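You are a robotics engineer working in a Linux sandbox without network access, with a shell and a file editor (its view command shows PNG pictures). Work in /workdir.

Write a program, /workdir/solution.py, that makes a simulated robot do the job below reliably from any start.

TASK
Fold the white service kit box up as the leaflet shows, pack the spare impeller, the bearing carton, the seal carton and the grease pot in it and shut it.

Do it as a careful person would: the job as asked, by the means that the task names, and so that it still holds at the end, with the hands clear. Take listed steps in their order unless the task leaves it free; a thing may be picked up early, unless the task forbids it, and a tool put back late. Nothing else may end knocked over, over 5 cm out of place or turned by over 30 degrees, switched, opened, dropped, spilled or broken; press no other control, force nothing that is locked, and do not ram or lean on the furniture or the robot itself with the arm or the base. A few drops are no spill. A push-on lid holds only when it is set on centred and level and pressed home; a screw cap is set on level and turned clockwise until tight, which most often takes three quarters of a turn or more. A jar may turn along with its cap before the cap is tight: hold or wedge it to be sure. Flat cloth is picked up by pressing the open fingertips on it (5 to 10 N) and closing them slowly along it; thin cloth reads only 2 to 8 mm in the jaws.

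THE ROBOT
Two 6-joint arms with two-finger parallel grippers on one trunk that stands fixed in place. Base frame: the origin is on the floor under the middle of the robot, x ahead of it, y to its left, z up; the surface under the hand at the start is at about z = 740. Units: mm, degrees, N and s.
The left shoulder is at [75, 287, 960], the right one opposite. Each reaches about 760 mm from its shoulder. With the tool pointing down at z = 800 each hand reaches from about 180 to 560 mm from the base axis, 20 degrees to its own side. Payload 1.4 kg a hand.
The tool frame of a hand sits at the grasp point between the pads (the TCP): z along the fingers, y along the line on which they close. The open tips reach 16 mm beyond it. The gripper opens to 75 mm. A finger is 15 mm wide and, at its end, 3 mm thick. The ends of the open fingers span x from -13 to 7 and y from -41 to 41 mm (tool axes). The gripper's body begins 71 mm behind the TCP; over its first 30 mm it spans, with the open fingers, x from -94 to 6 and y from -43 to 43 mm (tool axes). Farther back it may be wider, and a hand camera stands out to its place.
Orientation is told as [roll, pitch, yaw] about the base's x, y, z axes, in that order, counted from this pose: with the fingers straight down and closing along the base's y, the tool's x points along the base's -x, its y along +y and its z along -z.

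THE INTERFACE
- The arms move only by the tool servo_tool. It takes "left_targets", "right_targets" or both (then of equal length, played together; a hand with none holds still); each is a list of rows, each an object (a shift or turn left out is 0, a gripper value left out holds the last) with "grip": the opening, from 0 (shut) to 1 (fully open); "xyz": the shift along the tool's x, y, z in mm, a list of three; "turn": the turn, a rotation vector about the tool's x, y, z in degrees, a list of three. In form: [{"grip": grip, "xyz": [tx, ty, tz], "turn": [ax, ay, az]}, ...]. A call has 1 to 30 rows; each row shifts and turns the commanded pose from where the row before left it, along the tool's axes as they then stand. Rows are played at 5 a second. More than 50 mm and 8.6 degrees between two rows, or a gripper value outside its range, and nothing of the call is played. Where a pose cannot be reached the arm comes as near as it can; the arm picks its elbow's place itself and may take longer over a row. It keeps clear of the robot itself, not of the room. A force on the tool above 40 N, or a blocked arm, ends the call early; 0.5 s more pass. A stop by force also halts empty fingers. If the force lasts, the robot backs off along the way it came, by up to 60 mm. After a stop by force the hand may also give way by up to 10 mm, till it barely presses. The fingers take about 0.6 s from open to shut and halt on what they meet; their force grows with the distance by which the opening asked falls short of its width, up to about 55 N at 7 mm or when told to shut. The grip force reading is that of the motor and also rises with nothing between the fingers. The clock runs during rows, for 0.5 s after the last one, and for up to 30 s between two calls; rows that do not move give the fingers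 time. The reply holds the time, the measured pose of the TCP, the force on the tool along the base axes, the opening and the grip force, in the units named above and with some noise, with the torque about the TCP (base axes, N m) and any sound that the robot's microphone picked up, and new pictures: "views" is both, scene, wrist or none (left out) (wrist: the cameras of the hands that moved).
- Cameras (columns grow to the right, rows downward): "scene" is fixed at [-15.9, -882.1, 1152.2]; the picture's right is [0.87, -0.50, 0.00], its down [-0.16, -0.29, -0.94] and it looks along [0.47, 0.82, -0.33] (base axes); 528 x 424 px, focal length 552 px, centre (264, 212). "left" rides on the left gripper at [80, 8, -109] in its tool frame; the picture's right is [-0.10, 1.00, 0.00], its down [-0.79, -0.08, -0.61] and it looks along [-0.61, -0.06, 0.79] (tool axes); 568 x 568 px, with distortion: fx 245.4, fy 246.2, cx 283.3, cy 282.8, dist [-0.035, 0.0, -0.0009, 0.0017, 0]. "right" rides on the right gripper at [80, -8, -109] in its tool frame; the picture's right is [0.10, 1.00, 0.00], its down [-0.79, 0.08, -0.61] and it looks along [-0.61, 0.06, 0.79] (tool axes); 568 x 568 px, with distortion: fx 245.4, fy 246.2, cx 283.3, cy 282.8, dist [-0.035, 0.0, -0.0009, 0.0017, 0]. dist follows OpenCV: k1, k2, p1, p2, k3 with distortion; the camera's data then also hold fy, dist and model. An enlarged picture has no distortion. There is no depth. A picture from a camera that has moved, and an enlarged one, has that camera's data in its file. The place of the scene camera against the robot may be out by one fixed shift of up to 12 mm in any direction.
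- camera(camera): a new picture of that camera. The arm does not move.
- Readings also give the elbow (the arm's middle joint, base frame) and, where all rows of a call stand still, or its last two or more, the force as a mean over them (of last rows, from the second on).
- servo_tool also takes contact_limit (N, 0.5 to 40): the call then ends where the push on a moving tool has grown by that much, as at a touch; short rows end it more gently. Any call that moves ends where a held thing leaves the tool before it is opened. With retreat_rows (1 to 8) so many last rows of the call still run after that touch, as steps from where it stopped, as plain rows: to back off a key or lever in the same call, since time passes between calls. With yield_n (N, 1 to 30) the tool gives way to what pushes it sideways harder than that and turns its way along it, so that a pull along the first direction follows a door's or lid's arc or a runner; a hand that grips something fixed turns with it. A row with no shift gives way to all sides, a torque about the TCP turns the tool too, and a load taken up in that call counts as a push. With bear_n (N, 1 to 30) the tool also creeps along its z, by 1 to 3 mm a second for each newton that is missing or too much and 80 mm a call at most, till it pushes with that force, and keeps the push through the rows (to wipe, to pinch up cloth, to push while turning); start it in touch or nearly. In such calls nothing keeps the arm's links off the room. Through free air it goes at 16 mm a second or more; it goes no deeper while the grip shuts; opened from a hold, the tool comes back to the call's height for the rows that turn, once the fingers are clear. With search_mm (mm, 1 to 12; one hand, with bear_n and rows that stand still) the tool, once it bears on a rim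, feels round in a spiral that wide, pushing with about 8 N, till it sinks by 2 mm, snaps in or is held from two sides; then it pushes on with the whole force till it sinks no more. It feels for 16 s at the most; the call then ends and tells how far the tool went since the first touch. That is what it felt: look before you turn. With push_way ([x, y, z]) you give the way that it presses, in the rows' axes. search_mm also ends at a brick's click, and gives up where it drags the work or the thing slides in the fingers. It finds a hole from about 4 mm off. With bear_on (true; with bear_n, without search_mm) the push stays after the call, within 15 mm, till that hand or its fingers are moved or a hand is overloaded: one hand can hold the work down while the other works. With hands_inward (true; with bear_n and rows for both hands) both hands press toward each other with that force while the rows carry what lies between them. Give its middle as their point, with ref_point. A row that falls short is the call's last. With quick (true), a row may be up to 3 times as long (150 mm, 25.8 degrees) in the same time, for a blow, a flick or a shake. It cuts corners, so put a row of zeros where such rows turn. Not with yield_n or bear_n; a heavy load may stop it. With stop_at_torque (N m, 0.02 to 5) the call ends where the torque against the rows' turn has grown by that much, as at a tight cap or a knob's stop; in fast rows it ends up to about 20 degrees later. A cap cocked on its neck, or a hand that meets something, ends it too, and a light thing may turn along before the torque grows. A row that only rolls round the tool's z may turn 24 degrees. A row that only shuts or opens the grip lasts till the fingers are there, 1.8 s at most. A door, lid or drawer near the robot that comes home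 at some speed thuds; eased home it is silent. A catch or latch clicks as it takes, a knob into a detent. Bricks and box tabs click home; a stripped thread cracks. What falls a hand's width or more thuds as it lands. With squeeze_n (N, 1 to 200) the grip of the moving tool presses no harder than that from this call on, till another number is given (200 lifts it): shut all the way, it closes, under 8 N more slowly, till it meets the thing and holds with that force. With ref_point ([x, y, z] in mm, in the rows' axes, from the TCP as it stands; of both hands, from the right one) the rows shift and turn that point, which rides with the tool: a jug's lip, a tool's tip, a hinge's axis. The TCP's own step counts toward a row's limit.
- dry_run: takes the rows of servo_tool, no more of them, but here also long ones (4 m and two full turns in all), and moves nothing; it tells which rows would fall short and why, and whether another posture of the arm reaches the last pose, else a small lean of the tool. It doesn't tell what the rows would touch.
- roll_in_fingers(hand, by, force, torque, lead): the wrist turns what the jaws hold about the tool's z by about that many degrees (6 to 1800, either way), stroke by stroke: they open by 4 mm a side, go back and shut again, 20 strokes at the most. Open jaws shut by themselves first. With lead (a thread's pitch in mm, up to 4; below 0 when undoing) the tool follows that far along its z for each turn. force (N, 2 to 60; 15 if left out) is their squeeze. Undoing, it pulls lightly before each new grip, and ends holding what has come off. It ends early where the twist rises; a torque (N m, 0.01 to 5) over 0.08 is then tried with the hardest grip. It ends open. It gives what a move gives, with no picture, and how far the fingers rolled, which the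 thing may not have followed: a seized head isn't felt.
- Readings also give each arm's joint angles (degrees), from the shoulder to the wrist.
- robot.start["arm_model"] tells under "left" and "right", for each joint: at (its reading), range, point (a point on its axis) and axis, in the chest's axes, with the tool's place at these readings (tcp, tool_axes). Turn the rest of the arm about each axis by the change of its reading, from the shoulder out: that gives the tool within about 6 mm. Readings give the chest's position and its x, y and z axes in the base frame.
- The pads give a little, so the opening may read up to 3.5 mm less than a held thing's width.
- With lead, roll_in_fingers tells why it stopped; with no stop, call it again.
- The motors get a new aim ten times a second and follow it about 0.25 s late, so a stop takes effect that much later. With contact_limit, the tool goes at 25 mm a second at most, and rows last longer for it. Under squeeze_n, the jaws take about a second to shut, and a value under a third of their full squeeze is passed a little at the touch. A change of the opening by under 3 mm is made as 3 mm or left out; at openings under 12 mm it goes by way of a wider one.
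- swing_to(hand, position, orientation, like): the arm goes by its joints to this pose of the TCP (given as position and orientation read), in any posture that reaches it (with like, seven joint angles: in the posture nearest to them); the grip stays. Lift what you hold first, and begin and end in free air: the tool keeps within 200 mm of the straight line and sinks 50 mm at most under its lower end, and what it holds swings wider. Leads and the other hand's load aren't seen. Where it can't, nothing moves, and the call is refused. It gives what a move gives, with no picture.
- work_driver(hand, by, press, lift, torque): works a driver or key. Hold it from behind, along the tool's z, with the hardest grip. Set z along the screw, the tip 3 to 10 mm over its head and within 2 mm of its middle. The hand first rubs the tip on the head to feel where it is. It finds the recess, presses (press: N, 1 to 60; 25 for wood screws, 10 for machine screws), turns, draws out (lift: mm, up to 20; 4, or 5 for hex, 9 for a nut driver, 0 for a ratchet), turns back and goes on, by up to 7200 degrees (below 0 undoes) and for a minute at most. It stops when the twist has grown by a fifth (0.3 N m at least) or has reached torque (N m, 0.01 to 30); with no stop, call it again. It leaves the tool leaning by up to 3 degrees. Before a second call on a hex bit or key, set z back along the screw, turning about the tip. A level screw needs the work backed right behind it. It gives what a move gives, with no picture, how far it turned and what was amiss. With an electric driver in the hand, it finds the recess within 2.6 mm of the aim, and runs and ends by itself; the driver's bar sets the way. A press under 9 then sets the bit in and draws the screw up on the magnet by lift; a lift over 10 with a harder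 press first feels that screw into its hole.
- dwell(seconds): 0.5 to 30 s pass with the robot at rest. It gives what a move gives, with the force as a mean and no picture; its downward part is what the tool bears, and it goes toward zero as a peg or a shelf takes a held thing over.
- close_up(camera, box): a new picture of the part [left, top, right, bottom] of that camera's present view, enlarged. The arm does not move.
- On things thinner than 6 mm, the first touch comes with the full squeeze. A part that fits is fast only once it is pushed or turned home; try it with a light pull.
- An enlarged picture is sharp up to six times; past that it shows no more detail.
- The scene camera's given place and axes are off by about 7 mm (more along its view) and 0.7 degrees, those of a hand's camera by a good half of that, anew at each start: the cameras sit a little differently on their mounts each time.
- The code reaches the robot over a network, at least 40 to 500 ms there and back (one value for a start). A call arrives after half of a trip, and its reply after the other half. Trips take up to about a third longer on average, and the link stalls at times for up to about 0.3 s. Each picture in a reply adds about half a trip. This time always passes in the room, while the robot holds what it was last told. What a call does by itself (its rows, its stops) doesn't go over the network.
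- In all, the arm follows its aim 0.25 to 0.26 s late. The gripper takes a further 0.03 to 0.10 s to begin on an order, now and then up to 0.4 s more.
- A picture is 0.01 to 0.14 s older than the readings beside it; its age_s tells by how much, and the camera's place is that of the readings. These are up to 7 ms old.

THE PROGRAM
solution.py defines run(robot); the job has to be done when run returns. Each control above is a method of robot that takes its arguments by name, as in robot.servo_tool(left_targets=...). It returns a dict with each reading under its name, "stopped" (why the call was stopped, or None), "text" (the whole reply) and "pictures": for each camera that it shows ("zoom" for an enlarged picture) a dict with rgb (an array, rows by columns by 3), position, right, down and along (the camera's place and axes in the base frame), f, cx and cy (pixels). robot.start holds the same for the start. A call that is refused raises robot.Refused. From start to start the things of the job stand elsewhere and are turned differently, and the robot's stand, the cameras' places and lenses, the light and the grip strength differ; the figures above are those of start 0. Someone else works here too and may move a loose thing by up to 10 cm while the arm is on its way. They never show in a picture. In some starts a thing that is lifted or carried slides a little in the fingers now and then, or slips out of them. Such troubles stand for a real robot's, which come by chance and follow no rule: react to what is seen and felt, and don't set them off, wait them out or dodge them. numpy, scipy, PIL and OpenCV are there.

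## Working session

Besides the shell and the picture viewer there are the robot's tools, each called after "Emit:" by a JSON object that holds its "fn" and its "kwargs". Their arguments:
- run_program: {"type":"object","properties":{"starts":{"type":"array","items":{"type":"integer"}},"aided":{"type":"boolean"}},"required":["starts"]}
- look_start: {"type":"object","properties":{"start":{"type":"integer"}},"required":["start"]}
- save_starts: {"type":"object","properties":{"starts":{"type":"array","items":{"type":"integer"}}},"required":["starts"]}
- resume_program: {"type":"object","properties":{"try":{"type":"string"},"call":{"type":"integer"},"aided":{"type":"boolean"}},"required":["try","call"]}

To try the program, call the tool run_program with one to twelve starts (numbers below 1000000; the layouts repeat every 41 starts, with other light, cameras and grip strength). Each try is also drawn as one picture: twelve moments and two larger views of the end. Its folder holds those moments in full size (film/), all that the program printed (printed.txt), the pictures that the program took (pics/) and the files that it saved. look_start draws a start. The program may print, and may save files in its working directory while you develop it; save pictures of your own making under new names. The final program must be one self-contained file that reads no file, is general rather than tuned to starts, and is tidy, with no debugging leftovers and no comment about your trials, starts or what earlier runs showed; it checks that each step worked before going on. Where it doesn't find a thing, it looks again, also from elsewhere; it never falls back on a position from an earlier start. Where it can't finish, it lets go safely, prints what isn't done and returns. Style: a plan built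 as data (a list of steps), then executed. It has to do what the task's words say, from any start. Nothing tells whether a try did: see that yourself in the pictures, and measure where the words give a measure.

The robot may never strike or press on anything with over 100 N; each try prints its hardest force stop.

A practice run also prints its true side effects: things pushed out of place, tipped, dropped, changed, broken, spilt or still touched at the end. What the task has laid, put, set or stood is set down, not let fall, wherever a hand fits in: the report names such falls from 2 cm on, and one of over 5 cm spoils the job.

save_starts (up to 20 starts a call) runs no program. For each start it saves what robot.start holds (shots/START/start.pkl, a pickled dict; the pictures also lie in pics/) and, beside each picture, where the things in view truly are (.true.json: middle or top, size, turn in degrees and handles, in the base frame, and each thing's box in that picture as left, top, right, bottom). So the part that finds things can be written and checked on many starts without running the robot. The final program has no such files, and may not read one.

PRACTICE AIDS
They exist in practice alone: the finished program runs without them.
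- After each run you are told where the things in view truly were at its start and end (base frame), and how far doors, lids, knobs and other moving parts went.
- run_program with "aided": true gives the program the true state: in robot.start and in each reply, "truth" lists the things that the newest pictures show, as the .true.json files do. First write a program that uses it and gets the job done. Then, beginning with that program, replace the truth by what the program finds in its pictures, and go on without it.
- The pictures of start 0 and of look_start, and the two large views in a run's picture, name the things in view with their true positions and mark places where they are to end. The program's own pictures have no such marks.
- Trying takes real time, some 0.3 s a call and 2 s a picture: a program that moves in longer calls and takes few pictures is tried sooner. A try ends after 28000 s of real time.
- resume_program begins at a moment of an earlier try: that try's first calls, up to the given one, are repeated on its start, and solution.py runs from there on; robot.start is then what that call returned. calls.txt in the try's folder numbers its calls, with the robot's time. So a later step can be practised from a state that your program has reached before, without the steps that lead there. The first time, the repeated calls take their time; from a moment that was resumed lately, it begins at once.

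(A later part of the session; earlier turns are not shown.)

```bash
cd /workdir; cat dev/off2.py; cat dev/vb.py; grep -E "SEEN|SAYS|LOOK|SURVEY|STEP" runs/085_start6/log.txt | head -14 | cut -c1-160; grep -E "SEEN|SAYS|LOOK|STEP" runs/085_start14/log.txt | sed -n '/wing/,$p' | head -30 | cut -c1-160
```

```text
"""offline feasibility scans"""
import sys; sys.path.insert(0,'/workdir/dev')
from core import *
import core,pickle,time
np.set_printoptions(precision=1,suppress=True,linewidth=170)
class Done(Exception): pass
class FakeRobot:
    start=pickle.load(open('/workdir/shots/0/start.pkl','rb'))
def least(s,hand,aims): return {k:float(v.min()) for k,v in s.margins(hand,aims,s.box).items()}
class OffRig(Rig):
    def choose(s,path,ways):
        b=s.rank(path,ways); raise Done((b[0].score,b[0].hand,b[0].way,least(s,b[0].hand,b[0].aims)) if b else None)
    def choose_pair(s,path,ways,helping,helps,m):
        try: h,w,hp=Rig.choose_pair(s,path,ways,helping,helps,m)
        except Trouble: raise Done(None)
        a=path(s.box,*w); b=helping(s.box,*hp); gap=arm_room(s.sweep(h,[x for x in a if not x.alone]),s.sweep(other(h),b))-LEAST_GAP
        d={**least(s,h,a),**{'H'+k:v for k,v in least(s,other(h),b).items()},'gap':gap/2,'twist':float(m(stacked(a),stacked(b[:1]))[0])}
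        raise Done((soft_min(d.values()),h,(w,hp),d))
def mk(edge=187,leaf=(720,0,0),place=(400,0,180),cls=OffRig):
    rig=mk.base.get(cls) or mk.base.setdefault(cls,cls(FakeRobot)); rig=copy(rig); rig.belief=Belief(); rig.items=deepcopy(KIT)
    rig.bench=Bench(edge,np.array(leaf,float)); rig.belief.x[PLACE]=place; return rig
mk.base={}
def walk(rig):
    core.find_stance=lambda rig,st: (9,st.stance)
    for st in make_plan(rig):
        yield st
        for k,v in st.likely.items(): rig.belief.expect(k,v,1)
def pr(rig,st,place):
    r=copy(rig); r.belief=deepcopy(rig.belief); r.belief.x[PLACE]=place
    try: st.action(r,*st.arguments)
    except Done as d: return d.args[0]
def br(r):
    if r is None: return 'X'.ljust(8)
    k=min(r[3],key=r[3].get); return f'{r[1][0]}{r[3][k]:.0f}{k[:4]}'.ljust(8)
def full(r):
    return 'X' if r is None else re.sub(r'(\d)\.\d+',r'\1',f'{r[0]} {r[1]} {r[2]} '.replace('np.float64','').replace('np.int64','')+' '.join(f'{k}{v:.0f}' for k,v in r[3].items() if v<12))
class Dg(OffRig):
    def one(s,path,ways,hands):
        out=[]
        for hand in hands:
            best=None
            for w in ways:
                m=s.margins(hand,path(s.box,*w),s.box); sc=soft_min(v.min() for v in m.values())
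                if best is None or sc>best[0]: best=(round(sc),hand[0],w,{k:(round(v.min()),int(v.argmin())) for k,v in m.items() if v.min()<10})
            out.append(best)
        return out
    def choose(s,path,ways): raise Done(s.one(path,list(ways),HANDS))
    def choose_pair(s,path,ways,helping,helps,m): raise Done(s.one(path,list(ways),HANDS)+['H']+s.one(helping,list(helps)[::3],HANDS))
def dg(place,angles,f,*a,**k):
    rig=mk(place=place,cls=Dg,**k)
    for n,v in angles.items(): rig.belief.expect(n,v,1)
    try: f(rig,*a)
    except Done as d: print(place,str(d.args[0]).replace('np.float64',''))
def pb(place,angles,f,*a,**k):
    rig=mk(place=place,**k)
    for n,v in angles.items(): rig.belief.expect(n,v,1)
    try: f(rig,*a)
    except Done as d: return d.args[0]
if __name__=='__main__':
    rig=mk(edge=int(sys.argv[2]) if len(sys.argv)>2 else 187); which=eval(sys.argv[1])
    for i,st in enumerate(walk(rig)):
        if st.stance is None or i not in which: continue
        t0=time.time(); print(i,st.name[:24].ljust(24),*[br(pr(rig,st,np.add(st.stance,(dx,0,0)))) for dx in (-40,-20,0,20,40,75)],st.stance[0],f'{(time.time()-t0)/6:.1f}s',flush=True)
"""offline fit_box on saved observations: vb.py GLOB"""
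from dv import *
import glob
seen=None
for f in sorted(glob.glob('/workdir/runs/'+sys.argv[1]+'*/obs/[0-9]*.pkl')):
    if len(sys.argv)>2 and not any(c in f for c in sys.argv[2:]): continue
    belief,views,before,unsure,T=pickle.load(open(f,'rb')); views=[big(v) for v in views]; before=Box(before.place,before.angles); t0=time.time()
    key=(f[:-8],str(T))
    if key==seen: continue
    seen=key
    share,b=fit_box(belief,views,before,unsure); B=b.box; o=[]
    for k,v in sorted(T.items()):
        if k=='box': o.append('d'+f0(change_to(Box((v[0],v[1],v[3]),B.angles),B.place)))
        elif PN[k] in unsure or abs(B.angle(PN[k])-v)>4: o.append(f'{k}={v:.0f}/{B.angle(PN[k]):.0f}')
    bad=share<.68 or any(abs(B.angle(PN[k])-v)>4.5 for k,v in T.items() if PN.get(k) in unsure)
    if bad or len(sys.argv)>2: print(f.split('/')[3][4:],f[-8:-4],f's{share:.2f}',*o,f'{time.time()-t0:.1f}s',flush=True)
    cv2.imwrite('/workdir/view/a.png',np.hstack([overlay(v,None) for v in views]))
SURVEY 33 t79 220 704,-80,-4 d0,-2,-1 imp-4,-10 bea-15,-9 sea-2,7 gre-11,1
STEP 33 lift the right side
SEEN 102 t219 s0.48 @416,33,179 d2,-14,1
SAYS 102 lift the right side: the box can't be made out
SEEN 114 t219 s0.47 RS=0 @416,33,179 d2,-14,1
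SAYS 114 lift the right side: the box can't be made out
SEEN 126 t219 s0.48 RS=0 @416,33,179 d2,-14,1
SAYS 126 lift the right side: the box can't be made out
SEEN 156 t289 s0.47 RS=7/0 @426,30,178 d-12,0,0
SAYS 156 lift the right side: the box can't be made out
SEEN 168 t289 s0.48 RS=7/0 @426,30,178 d-12,0,0
SAYS 168 lift the right side: the box can't be made out
LOOK 172 0.18 0.09 0.86
SEEN 200 t350 s0.47 RS=13/0 @426,31,178 d-11,-1,0
STEP 452 fold the left wing in
SEEN 464 t1083 s0.83 BW=48 IW=93/98 LID=41 @397,-49,127 d-8,1,0
SEEN 486 t1135 s0.78 BW=48 FL=-7/-10 IW=93/98 LID=36 LW=89 @398,-49,127 d-9,1,1
STEP 486 fold the right wing in
SEEN 498 t1159 s0.85 BW=47 IW=94/98 LID=36 WT=86/90 @404,-8,150 d-7,1,1
LOOK 506 0.32 0.79
SEEN 521 t1213 s0.92 BW=47 FL=-12/-17 IW=94/98 LID=35 RW=86 WT=86/90 @403,-8,149 d-7,0,1
STEP 521 fold the flap in
SEEN 533 t1239 s0.76 BW=46 FL=-12/-17 LID=36 WT=85/90 @398,43,-152 d-9,2,0
SEEN 556 t1290 s0.79 BW=43 FL=54 LID=36/38 WT=85/90 @401,41,-151 d-8,2,1
STEP 556 set the tray square
SEEN 568 t1315 s0.86 BW=42 LID=36 WT=85/90 @392,18,-176 d-7,2,1
SEEN 570 t1315 s0.85 WT=85/90 @392,18,-176 d-7,2,1
STEP 570 pack the impeller
SEEN 588 t1354 s0.85 WT=85/90 @394,17,-176 d-7,2,1
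STEP 588 pack the bearing carton
SEEN 607 t1396 s0.82 WT=85/90 @395,18,-176 d-7,1,0
STEP 607 pack the seal carton
SEEN 627 t1444 s0.82 WT=85/90 @397,17,-176 d-6,3,0
STEP 627 pack the grease pot
SEEN 647 t1493 s0.83 WT=85/90 @399,17,-176 d-6,2,0
STEP 647 shut the lid
SEEN 693 t1566 s0.77 BW=50 FL=-5/0 IW=92/98 LID=42/40 RW=77/86 @391,95,-169 d-9,2,0
SEEN 705 t1596 s0.78 BW=49 FL=-5/-0 IW=92/98 LID=42 RW=77/86 @393,19,-176 d-10,2,1
SEEN 754 t1665 s0.27 BW=49 FL=-6/-1 IW=92/98 LID=37/40 RW=76/86 @397,158,-179 d-14,-138,4
SAYS 754 shut the lid: the box can't be made out
SEEN 766 t1665 s0.78 BW=49 FL=-6/-8 IW=92/98 LID=37 RW=76/86 @397,158,-179 d-10,1,1
SEEN 778 t1714 s0.74 BW=47 IW=93/98 LID=37 RW=76/86 @395,21,-177 d-10,2,1
SEEN 825 t1778 s0.76 BW=49 FL=-6 IW=94/98 LID=37 RW=76/86 WT=85/90 @400,154,-178 d-10,1,0
SEEN 837 t1816 s0.76 BW=49 IW=94/98 LID=37 RW=76/86 WT=85/90 @390,19,-177 d-10,2,1
```

```bash
cd /workdir; sed -n '/^STEP 647/,/^SEEN 693/p' runs/085_start14/log.txt | cut -c1-170; echo; sed -n '/^STEP .* shut the lid/,$p' runs/085_start7/log.txt | cut -c1-170
```

```text
STEP 647 shut the lid
  pair ('right', (0, -1, 0, -30), (0, 1, -20))
648 travel r@1,178,82 e1,-2,-4 r0,0,0 F-1,1,-1 w0/42
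650 travel l@-2,-78,100 e-2,0,1 r0,0,0 F0,1,-1 w27/0
651 land l@1,-78,63 e1,0,-1 r0,-1,1 F0,1,-1 w27/0
652 land l@0,-78,52 e0,0,-2 r0,-1,1 F0,0,-3 w27/1
653 land l@-1,-77,51 e-1,0,-1 r0,0,1 F0,-1,-5 w27/2
655 shut_lid r@2,178,83 e2,-2,-4 r0,-1,-0 F2,0,1 w0/43
656 shut_lid r@4,152,63 e4,-1,-2 r0,0,0 F0,0,-0 w0/43
657 shut_lid r@3,135,67 e3,-3,-1 r0,0,0 F2,-1,0 w0/42
658 shut_lid r@1,132,64 e1,-2,2 r-1,0,-0 F0,-1,-1 w0/43 LID=37 BW=44
659 shut_lid r@2,129,57 e2,-3,1 r-1,-1,-0 F-1,-1,-1 w0/42 LID=39
660 shut_lid r@2,127,51 e2,-4,0 r-1,0,-0 F0,0,-1 w0/42 BW=48
661 shut_lid r@3,108,63 e3,-4,-1 r-1,0,-0 F0,-2,1 w0/42 BW=65 LID=41
662 shut_lid r@2,90,64 e2,-3,-3 r0,0,0 F1,-1,1 w0/42 BW=80 LID=45
663 shut_lid r@1,79,65 e1,5,-1 r0,0,-1 F-1,-5,-5 w0/43 BW=90 LID=40 RW=83
664 shut_lid r@2,65,74 e2,7,0 r2,0,-1 F-1,-6,-2 w0/43 box399,24,742,-176,0 WT=88 IW=91 RW=82 imp432,52,752,-71,0 bea351,50,752,-176,0 sea357,-10,753,95,0
665 shut_lid r@1,63,78 e1,32,-8 r5,-1,-2 F-1,-12,-3 w0/43 box400,25,744,-175,2 RBE=93 LBE=93
666 shut_lid r@0,54,85 e0,52,-12 r8,-1,-3 F-2,-15,-7 w0/43 box401,30,748,-176,5 RBE=101 LBE=101 imp434,58,757,-72,5 bea353,56,756,-176,5 sea359,-4,762,95,5
667 shut_lid r@0,51,88 e0,67,-17 r11,-2,-4 F-3,-18,-7 w0/42 box401,31,750,-176,6 RBE=111 LBE=111
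668 shut_lid r@0,51,88 e0,61,-17 r12,-2,-4 F3,-14,-7 w0/42
669 shut_lid l@-13,-103,43 e-13,-25,-11 r-5,1,4 F1,6,1 w31/2 box402,53,751,-177,7 imp436,81,759,-73,7 bea355,81,758,-178,7 sea359,22,766,93,7
670 shut_lid l@-6,-105,40 e-6,-27,-14 r-5,0,3 F1,5,3 w34/2 box398,62,753,-176,8 RBE=109 LBE=109 imp431,91,760,-71,8 bea349,88,759,-176,8 sea356,30,768,95,8
671 shut_lid l@1,-96,46 e1,-18,-8 r-3,-1,1 F-2,3,1 w41/2 box395,63,742,-174,0 LBE=91 RBE=92 imp428,96,752,-70,0 bea346,89,751,-175,0 sea355,30,752,97,0
672 shut_lid r@-1,2,98 e-1,15,-1 r2,0,-1 F-3,-12,-10 w0/43 box396,66,741,-174,0
673 shut_lid r@-1,1,98 e-1,19,10 r1,-1,-2 F-2,-14,-17 w0/42
674 shut_lid r@-1,1,97 e-1,22,21 r1,-2,-2 F-4,-15,-19 w0/42
675 shut_lid r@-1,0,97 e-1,22,28 r0,-2,-2 F-4,-17,-23 w0/42 box396,68,741,-174,0
676 shut_lid l@18,-112,86 e1,-23,-14 r-5,-2,2 F3,2,4 w40/0 box390,90,741,-169,0 WT=87 IW=92 RW=80 RBE=93 LBE=92 FL=-16 imp420,126,752,-65,0 bea339,111,751,-170,0 sea353,5
677 __exit__ l@24,-107,178 e-9,-8,2 r-1,1,1 F1,1,1 w40/0 box391,92,741,-169,0 FL=-32
678 shut_lid r@-1,-25,96 e-1,-1,42 r-4,-2,-1 F-6,-9,-16 w0/43 RW=77
679 shut_lid r@-1,-25,96 e-1,-2,42 r-4,-2,-1 F-3,-9,-20 w0/42
680 shut_lid r@-1,-26,96 e-1,-3,42 r-4,-2,-1 F-5,-12,-24 w0/42 FL=-34
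681 shut_lid r@-2,-27,97 e-2,-3,43 r-5,-2,-1 F-4,-12,-28 w0/42 box391,94,741,-169,0
683 shut_lid r@-3,-26,97 e-3,-3,28 r-2,0,-1 F0,-3,-7 w0/42 FL=-36
684 shut_lid r@-1,35,174 e-1,-2,0 r-1,1,0 F-1,1,1 w0/43 FL=-5 LID=43 BW=52 RBE=92 LBE=91
685 travel l@90,-307,261 e0,0,1 r0,0,1 F0,1,0 w74/0
686 travel r@140,330,260 e3,0,0 r1,1,0 F2,-1,-0 w75/0 BW=50
SEEN 693 t1566 s0.77 BW=50 FL=-5/0 IW=92/98 LID=42/40 RW=77/86 @391,95,-169 d-9,2,0

STEP 640 shut the lid
  pair ('right', (30, -1, 0, -30), (25, 1, 0))
641 travel r@26,180,91 e-4,1,-0 r0,0,0 F-1,0,-0 w0/44
643 travel l@29,-76,97 e4,2,-2 r0,0,-0 F1,0,-1 w27/0
644 land l@29,-70,79 e4,8,15 r3,-1,-0 F-1,3,-8 w26/0 box394,12,741,-176,0 imp427,42,752,60,0 bea340,43,751,5,0 sea349,-26,752,-176,0 gre437,-18,752,73,0
645 land l@28,-70,78 e3,8,24 r5,-2,-0 F-1,6,-13 w26/0 box394,10,741,-176,0
646 land l@28,-73,70 e0,-3,-9 r-2,0,1 F1,0,0 w27/0
LOOK 647 0.48
648 shut_lid r@27,179,90 e-3,0,-1 r0,0,0 F2,-2,0 w0/44
649 shut_lid r@28,154,70 e-2,3,0 r0,0,-0 F0,-2,-1 w0/44
650 shut_lid r@29,137,74 e-1,0,1 r0,0,0 F2,0,1 w0/44 LID=35 BW=46
651 shut_lid r@28,134,71 e-2,0,4 r-1,0,-0 F-1,-1,-1 w0/44 LID=37
652 shut_lid r@28,129,64 e-2,-1,4 r-1,0,-0 F1,0,-1 w0/44 BW=50
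653 shut_lid r@28,127,56 e-2,-1,4 r-1,0,-0 F1,-1,-0 w0/44 BW=52
654 shut_lid r@30,109,66 e0,-2,2 r-1,0,0 F1,-1,1 w0/44 BW=67 LID=42
655 shut_lid r@28,91,68 e-2,-2,-0 r-1,0,0 F-1,-1,1 w0/44 box394,17,741,-176,0 BW=76 LID=44 imp428,47,752,61,0 bea340,47,751,5,0 sea350,-22,752,-175,0 gre437,-14,752,74,0
656 shut_lid r@27,75,66 e-3,0,-1 r0,1,0 F-1,-1,-1 w0/44 BW=88 LID=50
657 shut_lid r@29,56,72 e-1,-2,-1 r0,0,0 F0,-3,1 w0/43 box394,19,741,-176,0 LID=56 BW=90
658 shut_lid r@28,33,85 e-2,3,-1 r0,0,-0 F0,-2,0 w0/44 LID=58
659 shut_lid r@27,14,95 e-3,11,-2 r1,0,-1 F-3,-6,-3 w0/44 box394,21,741,-175,0
660 shut_lid r@27,6,98 e-3,22,-7 r3,-1,-2 F-1,-8,-4 w0/44 box394,26,741,-176,0 FL=60 imp427,56,752,60,0 bea340,56,751,5,0 sea349,-12,752,-175,0 gre437,-5,752,74,0
661 shut_lid r@27,6,98 e-3,16,-6 r4,0,-1 F3,-5,-3 w0/44
662 shut_lid l@29,-83,49 e4,-5,-5 r-1,-1,-0 F-2,3,-1 w29/0 FL=71
663 shut_lid l@29,-87,47 e4,-9,-7 r-2,-1,0 F0,3,4 w35/0 box394,28,741,-176,0 LID=56 FL=86
664 shut_lid l@29,-89,48 e4,-11,-6 r-3,-1,0 F-2,3,1 w40/0 FL=103
665 shut_lid r@27,-7,89 e-3,7,-10 r2,0,-0 F-2,-6,-5 w0/44 LID=68 FL=102 BW=88
666 shut_lid r@27,-7,83 e-3,10,-5 r2,0,-1 F-4,-8,-9 w0/44 box393,30,741,-176,0 LID=75 FL=98 BW=86
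667 shut_lid r@27,-8,81 e-3,13,4 r1,-1,-1 F-4,-9,-13 w0/44 RBE=89
668 shut_lid r@27,-8,81 e-3,15,12 r1,-2,-1 F-4,-11,-16 w0/44
669 shut_lid l@24,-91,103 e-1,-1,0 r0,1,-0 F-1,-1,1 w41/0 box395,40,741,-176,0 LID=91 FL=88 BW=87 imp428,70,752,61,0 bea340,71,751,5,0 sea350,2,752,-175,0 gre438,9,752,74
670 __exit__ l@23,-96,183 e-2,5,2 r1,1,-0 F-1,0,0 w41/0
671 shut_lid r@24,-22,55 e-6,1,1 r0,1,-1 F-1,-3,-2 w0/44
672 shut_lid r@24,-22,51 e-6,2,-3 r1,1,-0 F-1,-1,-4 w0/44 LID=94 RS=90 FL=86
674 shut_lid r@25,-20,68 e-5,3,-1 r1,1,-1 F0,-1,1 w0/45
675 shut_lid r@28,38,176 e-2,1,2 r0,1,0 F0,0,0 w0/44
676 travel l@82,-308,261 e2,1,1 r0,0,0 F1,1,-0 w75/0
677 travel r@130,330,263 e1,1,3 r0,0,0 F1,-1,-2 w75/0
SEEN 679 t1411 s0.75 BW=88 FL=86/68 LID=94 WT=78/87 @395,40,-175 d-9,0,-0
END 679 1411.2
```

```bash
cd /workdir; ls; wc src/*.py dev/dv.py; cat solution.py; cat dev/build.py; cat src/p6_plan.py
```

```text
dev
geo.py
pics
runs
shots
solution.py
src
start0
view
   417   2572  18206 src/p1_geometry.py
   494   3467  26507 src/p2_sight.py
   461   2758  24118 src/p3_motion.py
   526   3847  29523 src/p4_folding.py
   302   1701  13858 src/p5_packing.py
   224   1378  11091 src/p6_plan.py
   139    576   8588 dev/dv.py
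  2563  16299 131891 total
import sys; sys.path.insert(0,'/workdir/dev')
from dv import *
def run(robot):
    carry_on(begin(robot))
import glob,sys
def source(): return ''.join(open(f).read() for f in sorted(glob.glob('/workdir/src/p*.py')))
if __name__=='__main__':
    open('/workdir/dev/core.py','w').write(source())


# --------------------------------------------------------------------------- the plan

@dataclass
class Step:
    """One piece of the job, tried until it is seen to be done."""
    name: str
    action: callable
    arguments: tuple
    stance: tuple               # where the box had best lie for it: x, y, yaw
    likely: dict                # the creases that it moves, and where they should come to rest (None: as they are)
    done: callable
    tries: int = 6


def at_least(*bounds):
    """A check that creases, given as pairs of name and angle, have reached these angles."""
    return lambda rig: all(rig.box.angle(name) >= angle for name, angle in bounds)


def make_plan(rig):
    """The leaflet's steps, the packing and the shutting, for the way round that the blank lies."""
    lid_on_right = cosd(rig.box.place[2]) < 0
    near, far = ("right", "left") if lid_on_right else ("left", "right")

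    def stance(x, y, yaw=180, inland=75):
        x = max(x, rig.bench.edge + inland)
        return (x, y, yaw) if lid_on_right else (x, -y, 180 - yaw)

    def fold(side, place):
        ears = {side.replace("side", ear): -4 for ear in ("front ear", "back ear")}
        return Step(f"fold the {side} up", fold_over, (side, 149), place, {side: 85, **ears}, at_least((side, 81)))

    near_side, far_side = near + " side", far + " side"
    close, roomy, middle, turned = stance(364, 30, inland=48), stance(420, 35, inland=125), stance(385, 25, inland=60), stance(415, -20, 160)
    _, place = find_stance(imagined(rig, rig.box.folded({near_side: 10})), fold(near_side, roomy))
    roomy = roomy if place is None else tuple(place)
    plan = [Step(f"lift the {near_side}", lift_edge, (near_side,), roomy, {near_side: 9}, at_least((near_side, 6.5)), tries=12),
            fold(near_side, roomy),
            Step(f"lift the {far_side}", tip_up, (far_side, 42), close, {far_side: 18}, at_least((far_side, 6.5))),
            fold(far_side, close)]
    for end, side in product(("front", "back"), (far, near)):
        ear = f"{side} {end} ear"
        plan.append(Step(f"fold the {ear} in", twist_ear, (ear,), middle, {ear: 92, side + " side": 85}, at_least((ear, 86))))
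    plan += [
        Step("lift the front wall", raise_edge, ("front wall", 50, "inner wall", 7), middle,
             {"front wall": 22, "wall top": 2, "inner wall": 2}, at_least(("front wall", 8))),
        Step("roll the front wall into its slots", roll_front, (), middle,
             {"front wall": 90, "wall top": 81, "inner wall": 98, near_side: 89, far_side: 89}, at_least(("front wall", 84))),
        Step("lift the back wall", tip_up, ("back wall", 58), turned, {"back wall": 22, "lid": 0}, at_least(("back wall", 12))),
        Step("fold the back wall up", swing_lid, (), turned, {"back wall": 48, "lid": 42}, at_least(("back wall", 36), ("lid", 25)))]
    giving, last = {"back wall": None, "lid": None}, stance(382, 20, 184)
    for wing, place in ((far + " wing", stance(400, -12, 134)), (near + " wing", stance(408, -5, 150))):
        plan.append(Step(f"fold the {wing} in", twist_wing, (wing,), place, {wing: 88, "flap": None, **giving}, at_least((wing, 80))))
    plan.append(Step("fold the flap in", twist_flap, (), stance(390, 45, 208), {"flap": 55, **giving}, at_least(("flap", 46))))
    shut = Step("shut the lid", shut_lid, (), last, {"back wall": 89, "lid": 90, "flap": 84}, at_least(("back wall", 84), ("lid", 85)))
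    plan.append(Step("set the tray square", take_stance, (shut,), None, {}, partial(ready_for, shut)))
    for item in rig.items:
        plan.append(Step(f"pack the {item.name}", pack, (item,), None, {}, lambda rig, item=item: packed(item), tries=9))
    return plan + [shut]


def box_room(rig, place, likely={}):
    """How far the box at a place keeps from the leaflet and, with its raised parts, from the robot's platform."""
    corners = Box(place, rig.box.angles).folded({name: angle for name, angle in likely.items() if angle is not None}).corners()
    points = np.r_[corners, (corners + np.roll(corners, 1, 0)) / 2]
    return min(rig.bench.leaflet_room(points).min(), points[points[:, 2] > TABLE + 25, 0].min(initial=np.inf) - PLATFORM)


def way_is_free(rig, change):
    least = min(box_room(rig, rig.box.place) - 2, 6)
    return all(box_room(rig, rig.box.place + change * share) > least for share in np.linspace(0.15, 1.05, 7))


def imagined(rig, box):
    """A double of the rig for thinking steps through with the box like this."""
    double = copy(rig)
    double.belief, double.rehearsing = deepcopy(rig.belief), True
    double.belief.x[PLACE], double.belief.x[ANGLES] = box.place, box.angles
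    return double


def margin_at(rig, place, step):
    """The least margin that a step would have with the box at that place."""
    try:
        step.action(imagined(rig, Box(place, rig.box.angles)), *step.arguments)
    except Rehearsed as rehearsed:
        return min(rehearsed.args[0], (box_room(rig, place) - 8) / 3, (box_room(rig, place, step.likely) - 8) / 3)
    except OutOfReach:
        return -np.inf


STANCE_SPREAD = np.array([12, 35, 7.0])     # x, y and yaw: how far the box may lie from a stance
AMPLE = 3.0                                 # a margin that allows for the box lying a little off


def off_stance(rig, place):
    return abs(change_to(rig.box, place) / STANCE_SPREAD).max()


def find_stance(rig, step):
    """The margin and the place, as near to a step's stance as can be, at which the box has room and the arms can do it."""
    if off_stance(rig, step.stance) < 1 and (margin := margin_at(rig, rig.box.place, step)) > AMPLE - 2:
        return margin, rig.box.place
    offsets = sorted(grid(range(-5, 6), range(-4, 5), range(-4, 5)).reshape(-1, 3), key=norm)
    places = (place for place in step.stance + offsets * STANCE_SPREAD
              if place[0] > rig.bench.edge + 42 and min(box_room(rig, place), box_room(rig, place, step.likely)) > 8)
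    best = -np.inf, None
    for k, place in enumerate(sorted(islice(places, 200), key=lambda place: not way_is_free(rig, change_to(rig.box, place)))):
        best = max(best, (margin_at(rig, place, step), place), key=lambda entry: entry[0])
        if best[0] > max(AMPLE - k / 15, rig.spare):
            break
    return best


def lies_well(rig, step, margin, goal, moves):
    """Whether the box is near enough to the goal found for a step; the more moves it has had, the less is asked."""
    off = off_stance(rig, goal)
    return off < 0.25 or (off < 0.8 + 0.3 * moves and margin_at(rig, rig.box.place, step) > min(margin, AMPLE) - 2 - moves)


def ready_for(step, rig):
    margin, goal = find_stance(rig, step)
    return goal is not None and lies_well(rig, step, margin, goal, 2 * rig.attempt)


def make_room(rig, places):
    """Set aside the items that the box would come near at any of these places."""
    spot_items(rig, look_round(rig))
    for item in rig.items:
        if item.place is None:
            search(rig, item)
        if item.inside is None and min(Box(place, rig.box.angles).distances(item.place[None]).min() for place in places) < 75:
            set_aside(rig, item, places)


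def move_box(rig, goal):
    """Bring the box toward a goal: in one go if it can be, else as far as the leaflet and the arms allow."""
    start, change = rig.box.place, change_to(rig.box, goal)
    make_room(rig, [start + change * share for share in np.linspace(0, 1, 6)])
    for part in ((1, 1, 1), (0.5, 0.5, 0.5), (1, 1, 0), (0, 0, 1), (0, 1, 0), (1, 0, 0), (0.25, 0.25, 0.25)):
        if abs(change * part / STANCE_SPREAD).max() > 0.25 and way_is_free(rig, change * part):
            for action in (carry, drag)[:1 + (rig.box.angle("back wall") < 5 and rig.box.angle("front wall") < 5)]:
                with suppress(OutOfReach):
                    return action(rig, start + change * part)
    raise Trouble("the box can't be moved to where it is needed")


def take_stance(rig, step):
    """Move the box until the step can be done where it lies."""
    margin, goal = find_stance(rig, step)
    if goal is None:
        raise Trouble("there is no place for the box at which that can be done")
    for moves in range(6):
        if lies_well(rig, step, margin, goal, moves):
            return
        move_box(rig, goal)
        inspect(rig, dict.fromkeys(("back wall", "lid") if rig.box.angle("back wall") > 10 else ()))


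def let_go(rig):
    """After trouble: take the load off the hands, set down what is held, open and draw back."""
    working = [hand for hand in HANDS if norm(rig.aim[hand].tcp - watch_post(hand).tcp) > 25]
    if working:
        with suppress(Trouble):
            rig.move({hand: [rig.here(hand)] for hand in working})
    for hand, held in list(rig.held.items()):
        with suppress(Trouble):
            if rig.opening(hand) > held.opening - 15:
                rig.travel(hand, held.shifted(40 * Z))
                set_down(rig, hand, held.p, atand(-held.axes[0, 1], held.axes[1, 1]), np.degrees(np.arcsin(-held.axes[2, 0])))
        if rig.held.pop(hand, None):
            held.item.lose()
    for hand in sorted(working, key=lambda hand: -rig.where(hand)[2]):
        loose = replace(rig.here(hand), opening=min(rig.opening(hand) + 14, FULL_OPENING), bite=0)
        escapes = [[loose.backed(25), loose.backed(45).shifted(15 * Z)], [loose.backed(12), loose.backed(12).shifted(45 * Z)],
                   [loose.shifted(15 * Z), loose.shifted(20 * Z + 40 * unit(watch_post(hand).p - loose.p))]]
        rooms = [min(rig.margins(hand, aims, rig.box)[limit].min() for limit in ("joints", "body", "leaflet")) for aims in escapes]
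        with suppress(Trouble):
            rig.go(hand, loose, rest=2, squeeze_n=200)
            rig.go(hand, *escapes[np.argmax(np.minimum(rooms, -2))])


def went_well(rig, step, action, *arguments):
    """Do a part of a step; at any trouble, tell of it and let go."""
    try:
        action(rig, *arguments)
    except Trouble as trouble:
        print(f"{step.name}: {trouble}")
        let_go(rig)
        return False
    return True


def perform(rig, step):
    """Try a step until it is seen to be done; returns whether it is."""
    rig.caution = dict.fromkeys(rig.caution, 0)
    for rig.attempt in range(step.tries):
        if step.done(rig):
            return True
        if not step.stance or went_well(rig, step, take_stance, step):
            went_well(rig, step, step.action, *step.arguments)
        if not went_well(rig, step, inspect, step.likely):
            went_well(rig, step, inspect, step.likely)
    return step.done(rig)


def run(robot):
    rig, to_do = Rig(robot), None
    try:
        survey(rig)
        to_do = make_plan(rig)
        while to_do and perform(rig, to_do[0]):
            to_do.pop(0)
    except (Trouble, robot.Refused) as trouble:
        print(trouble)
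        let_go(rig)
    if to_do is None:
        print("Not done: the box is not folded, packed or shut.")
    elif to_do:
        print("Not done:", ", ".join(step.name for step in to_do))
    else:
        print("The box is folded, packed and shut.")
```

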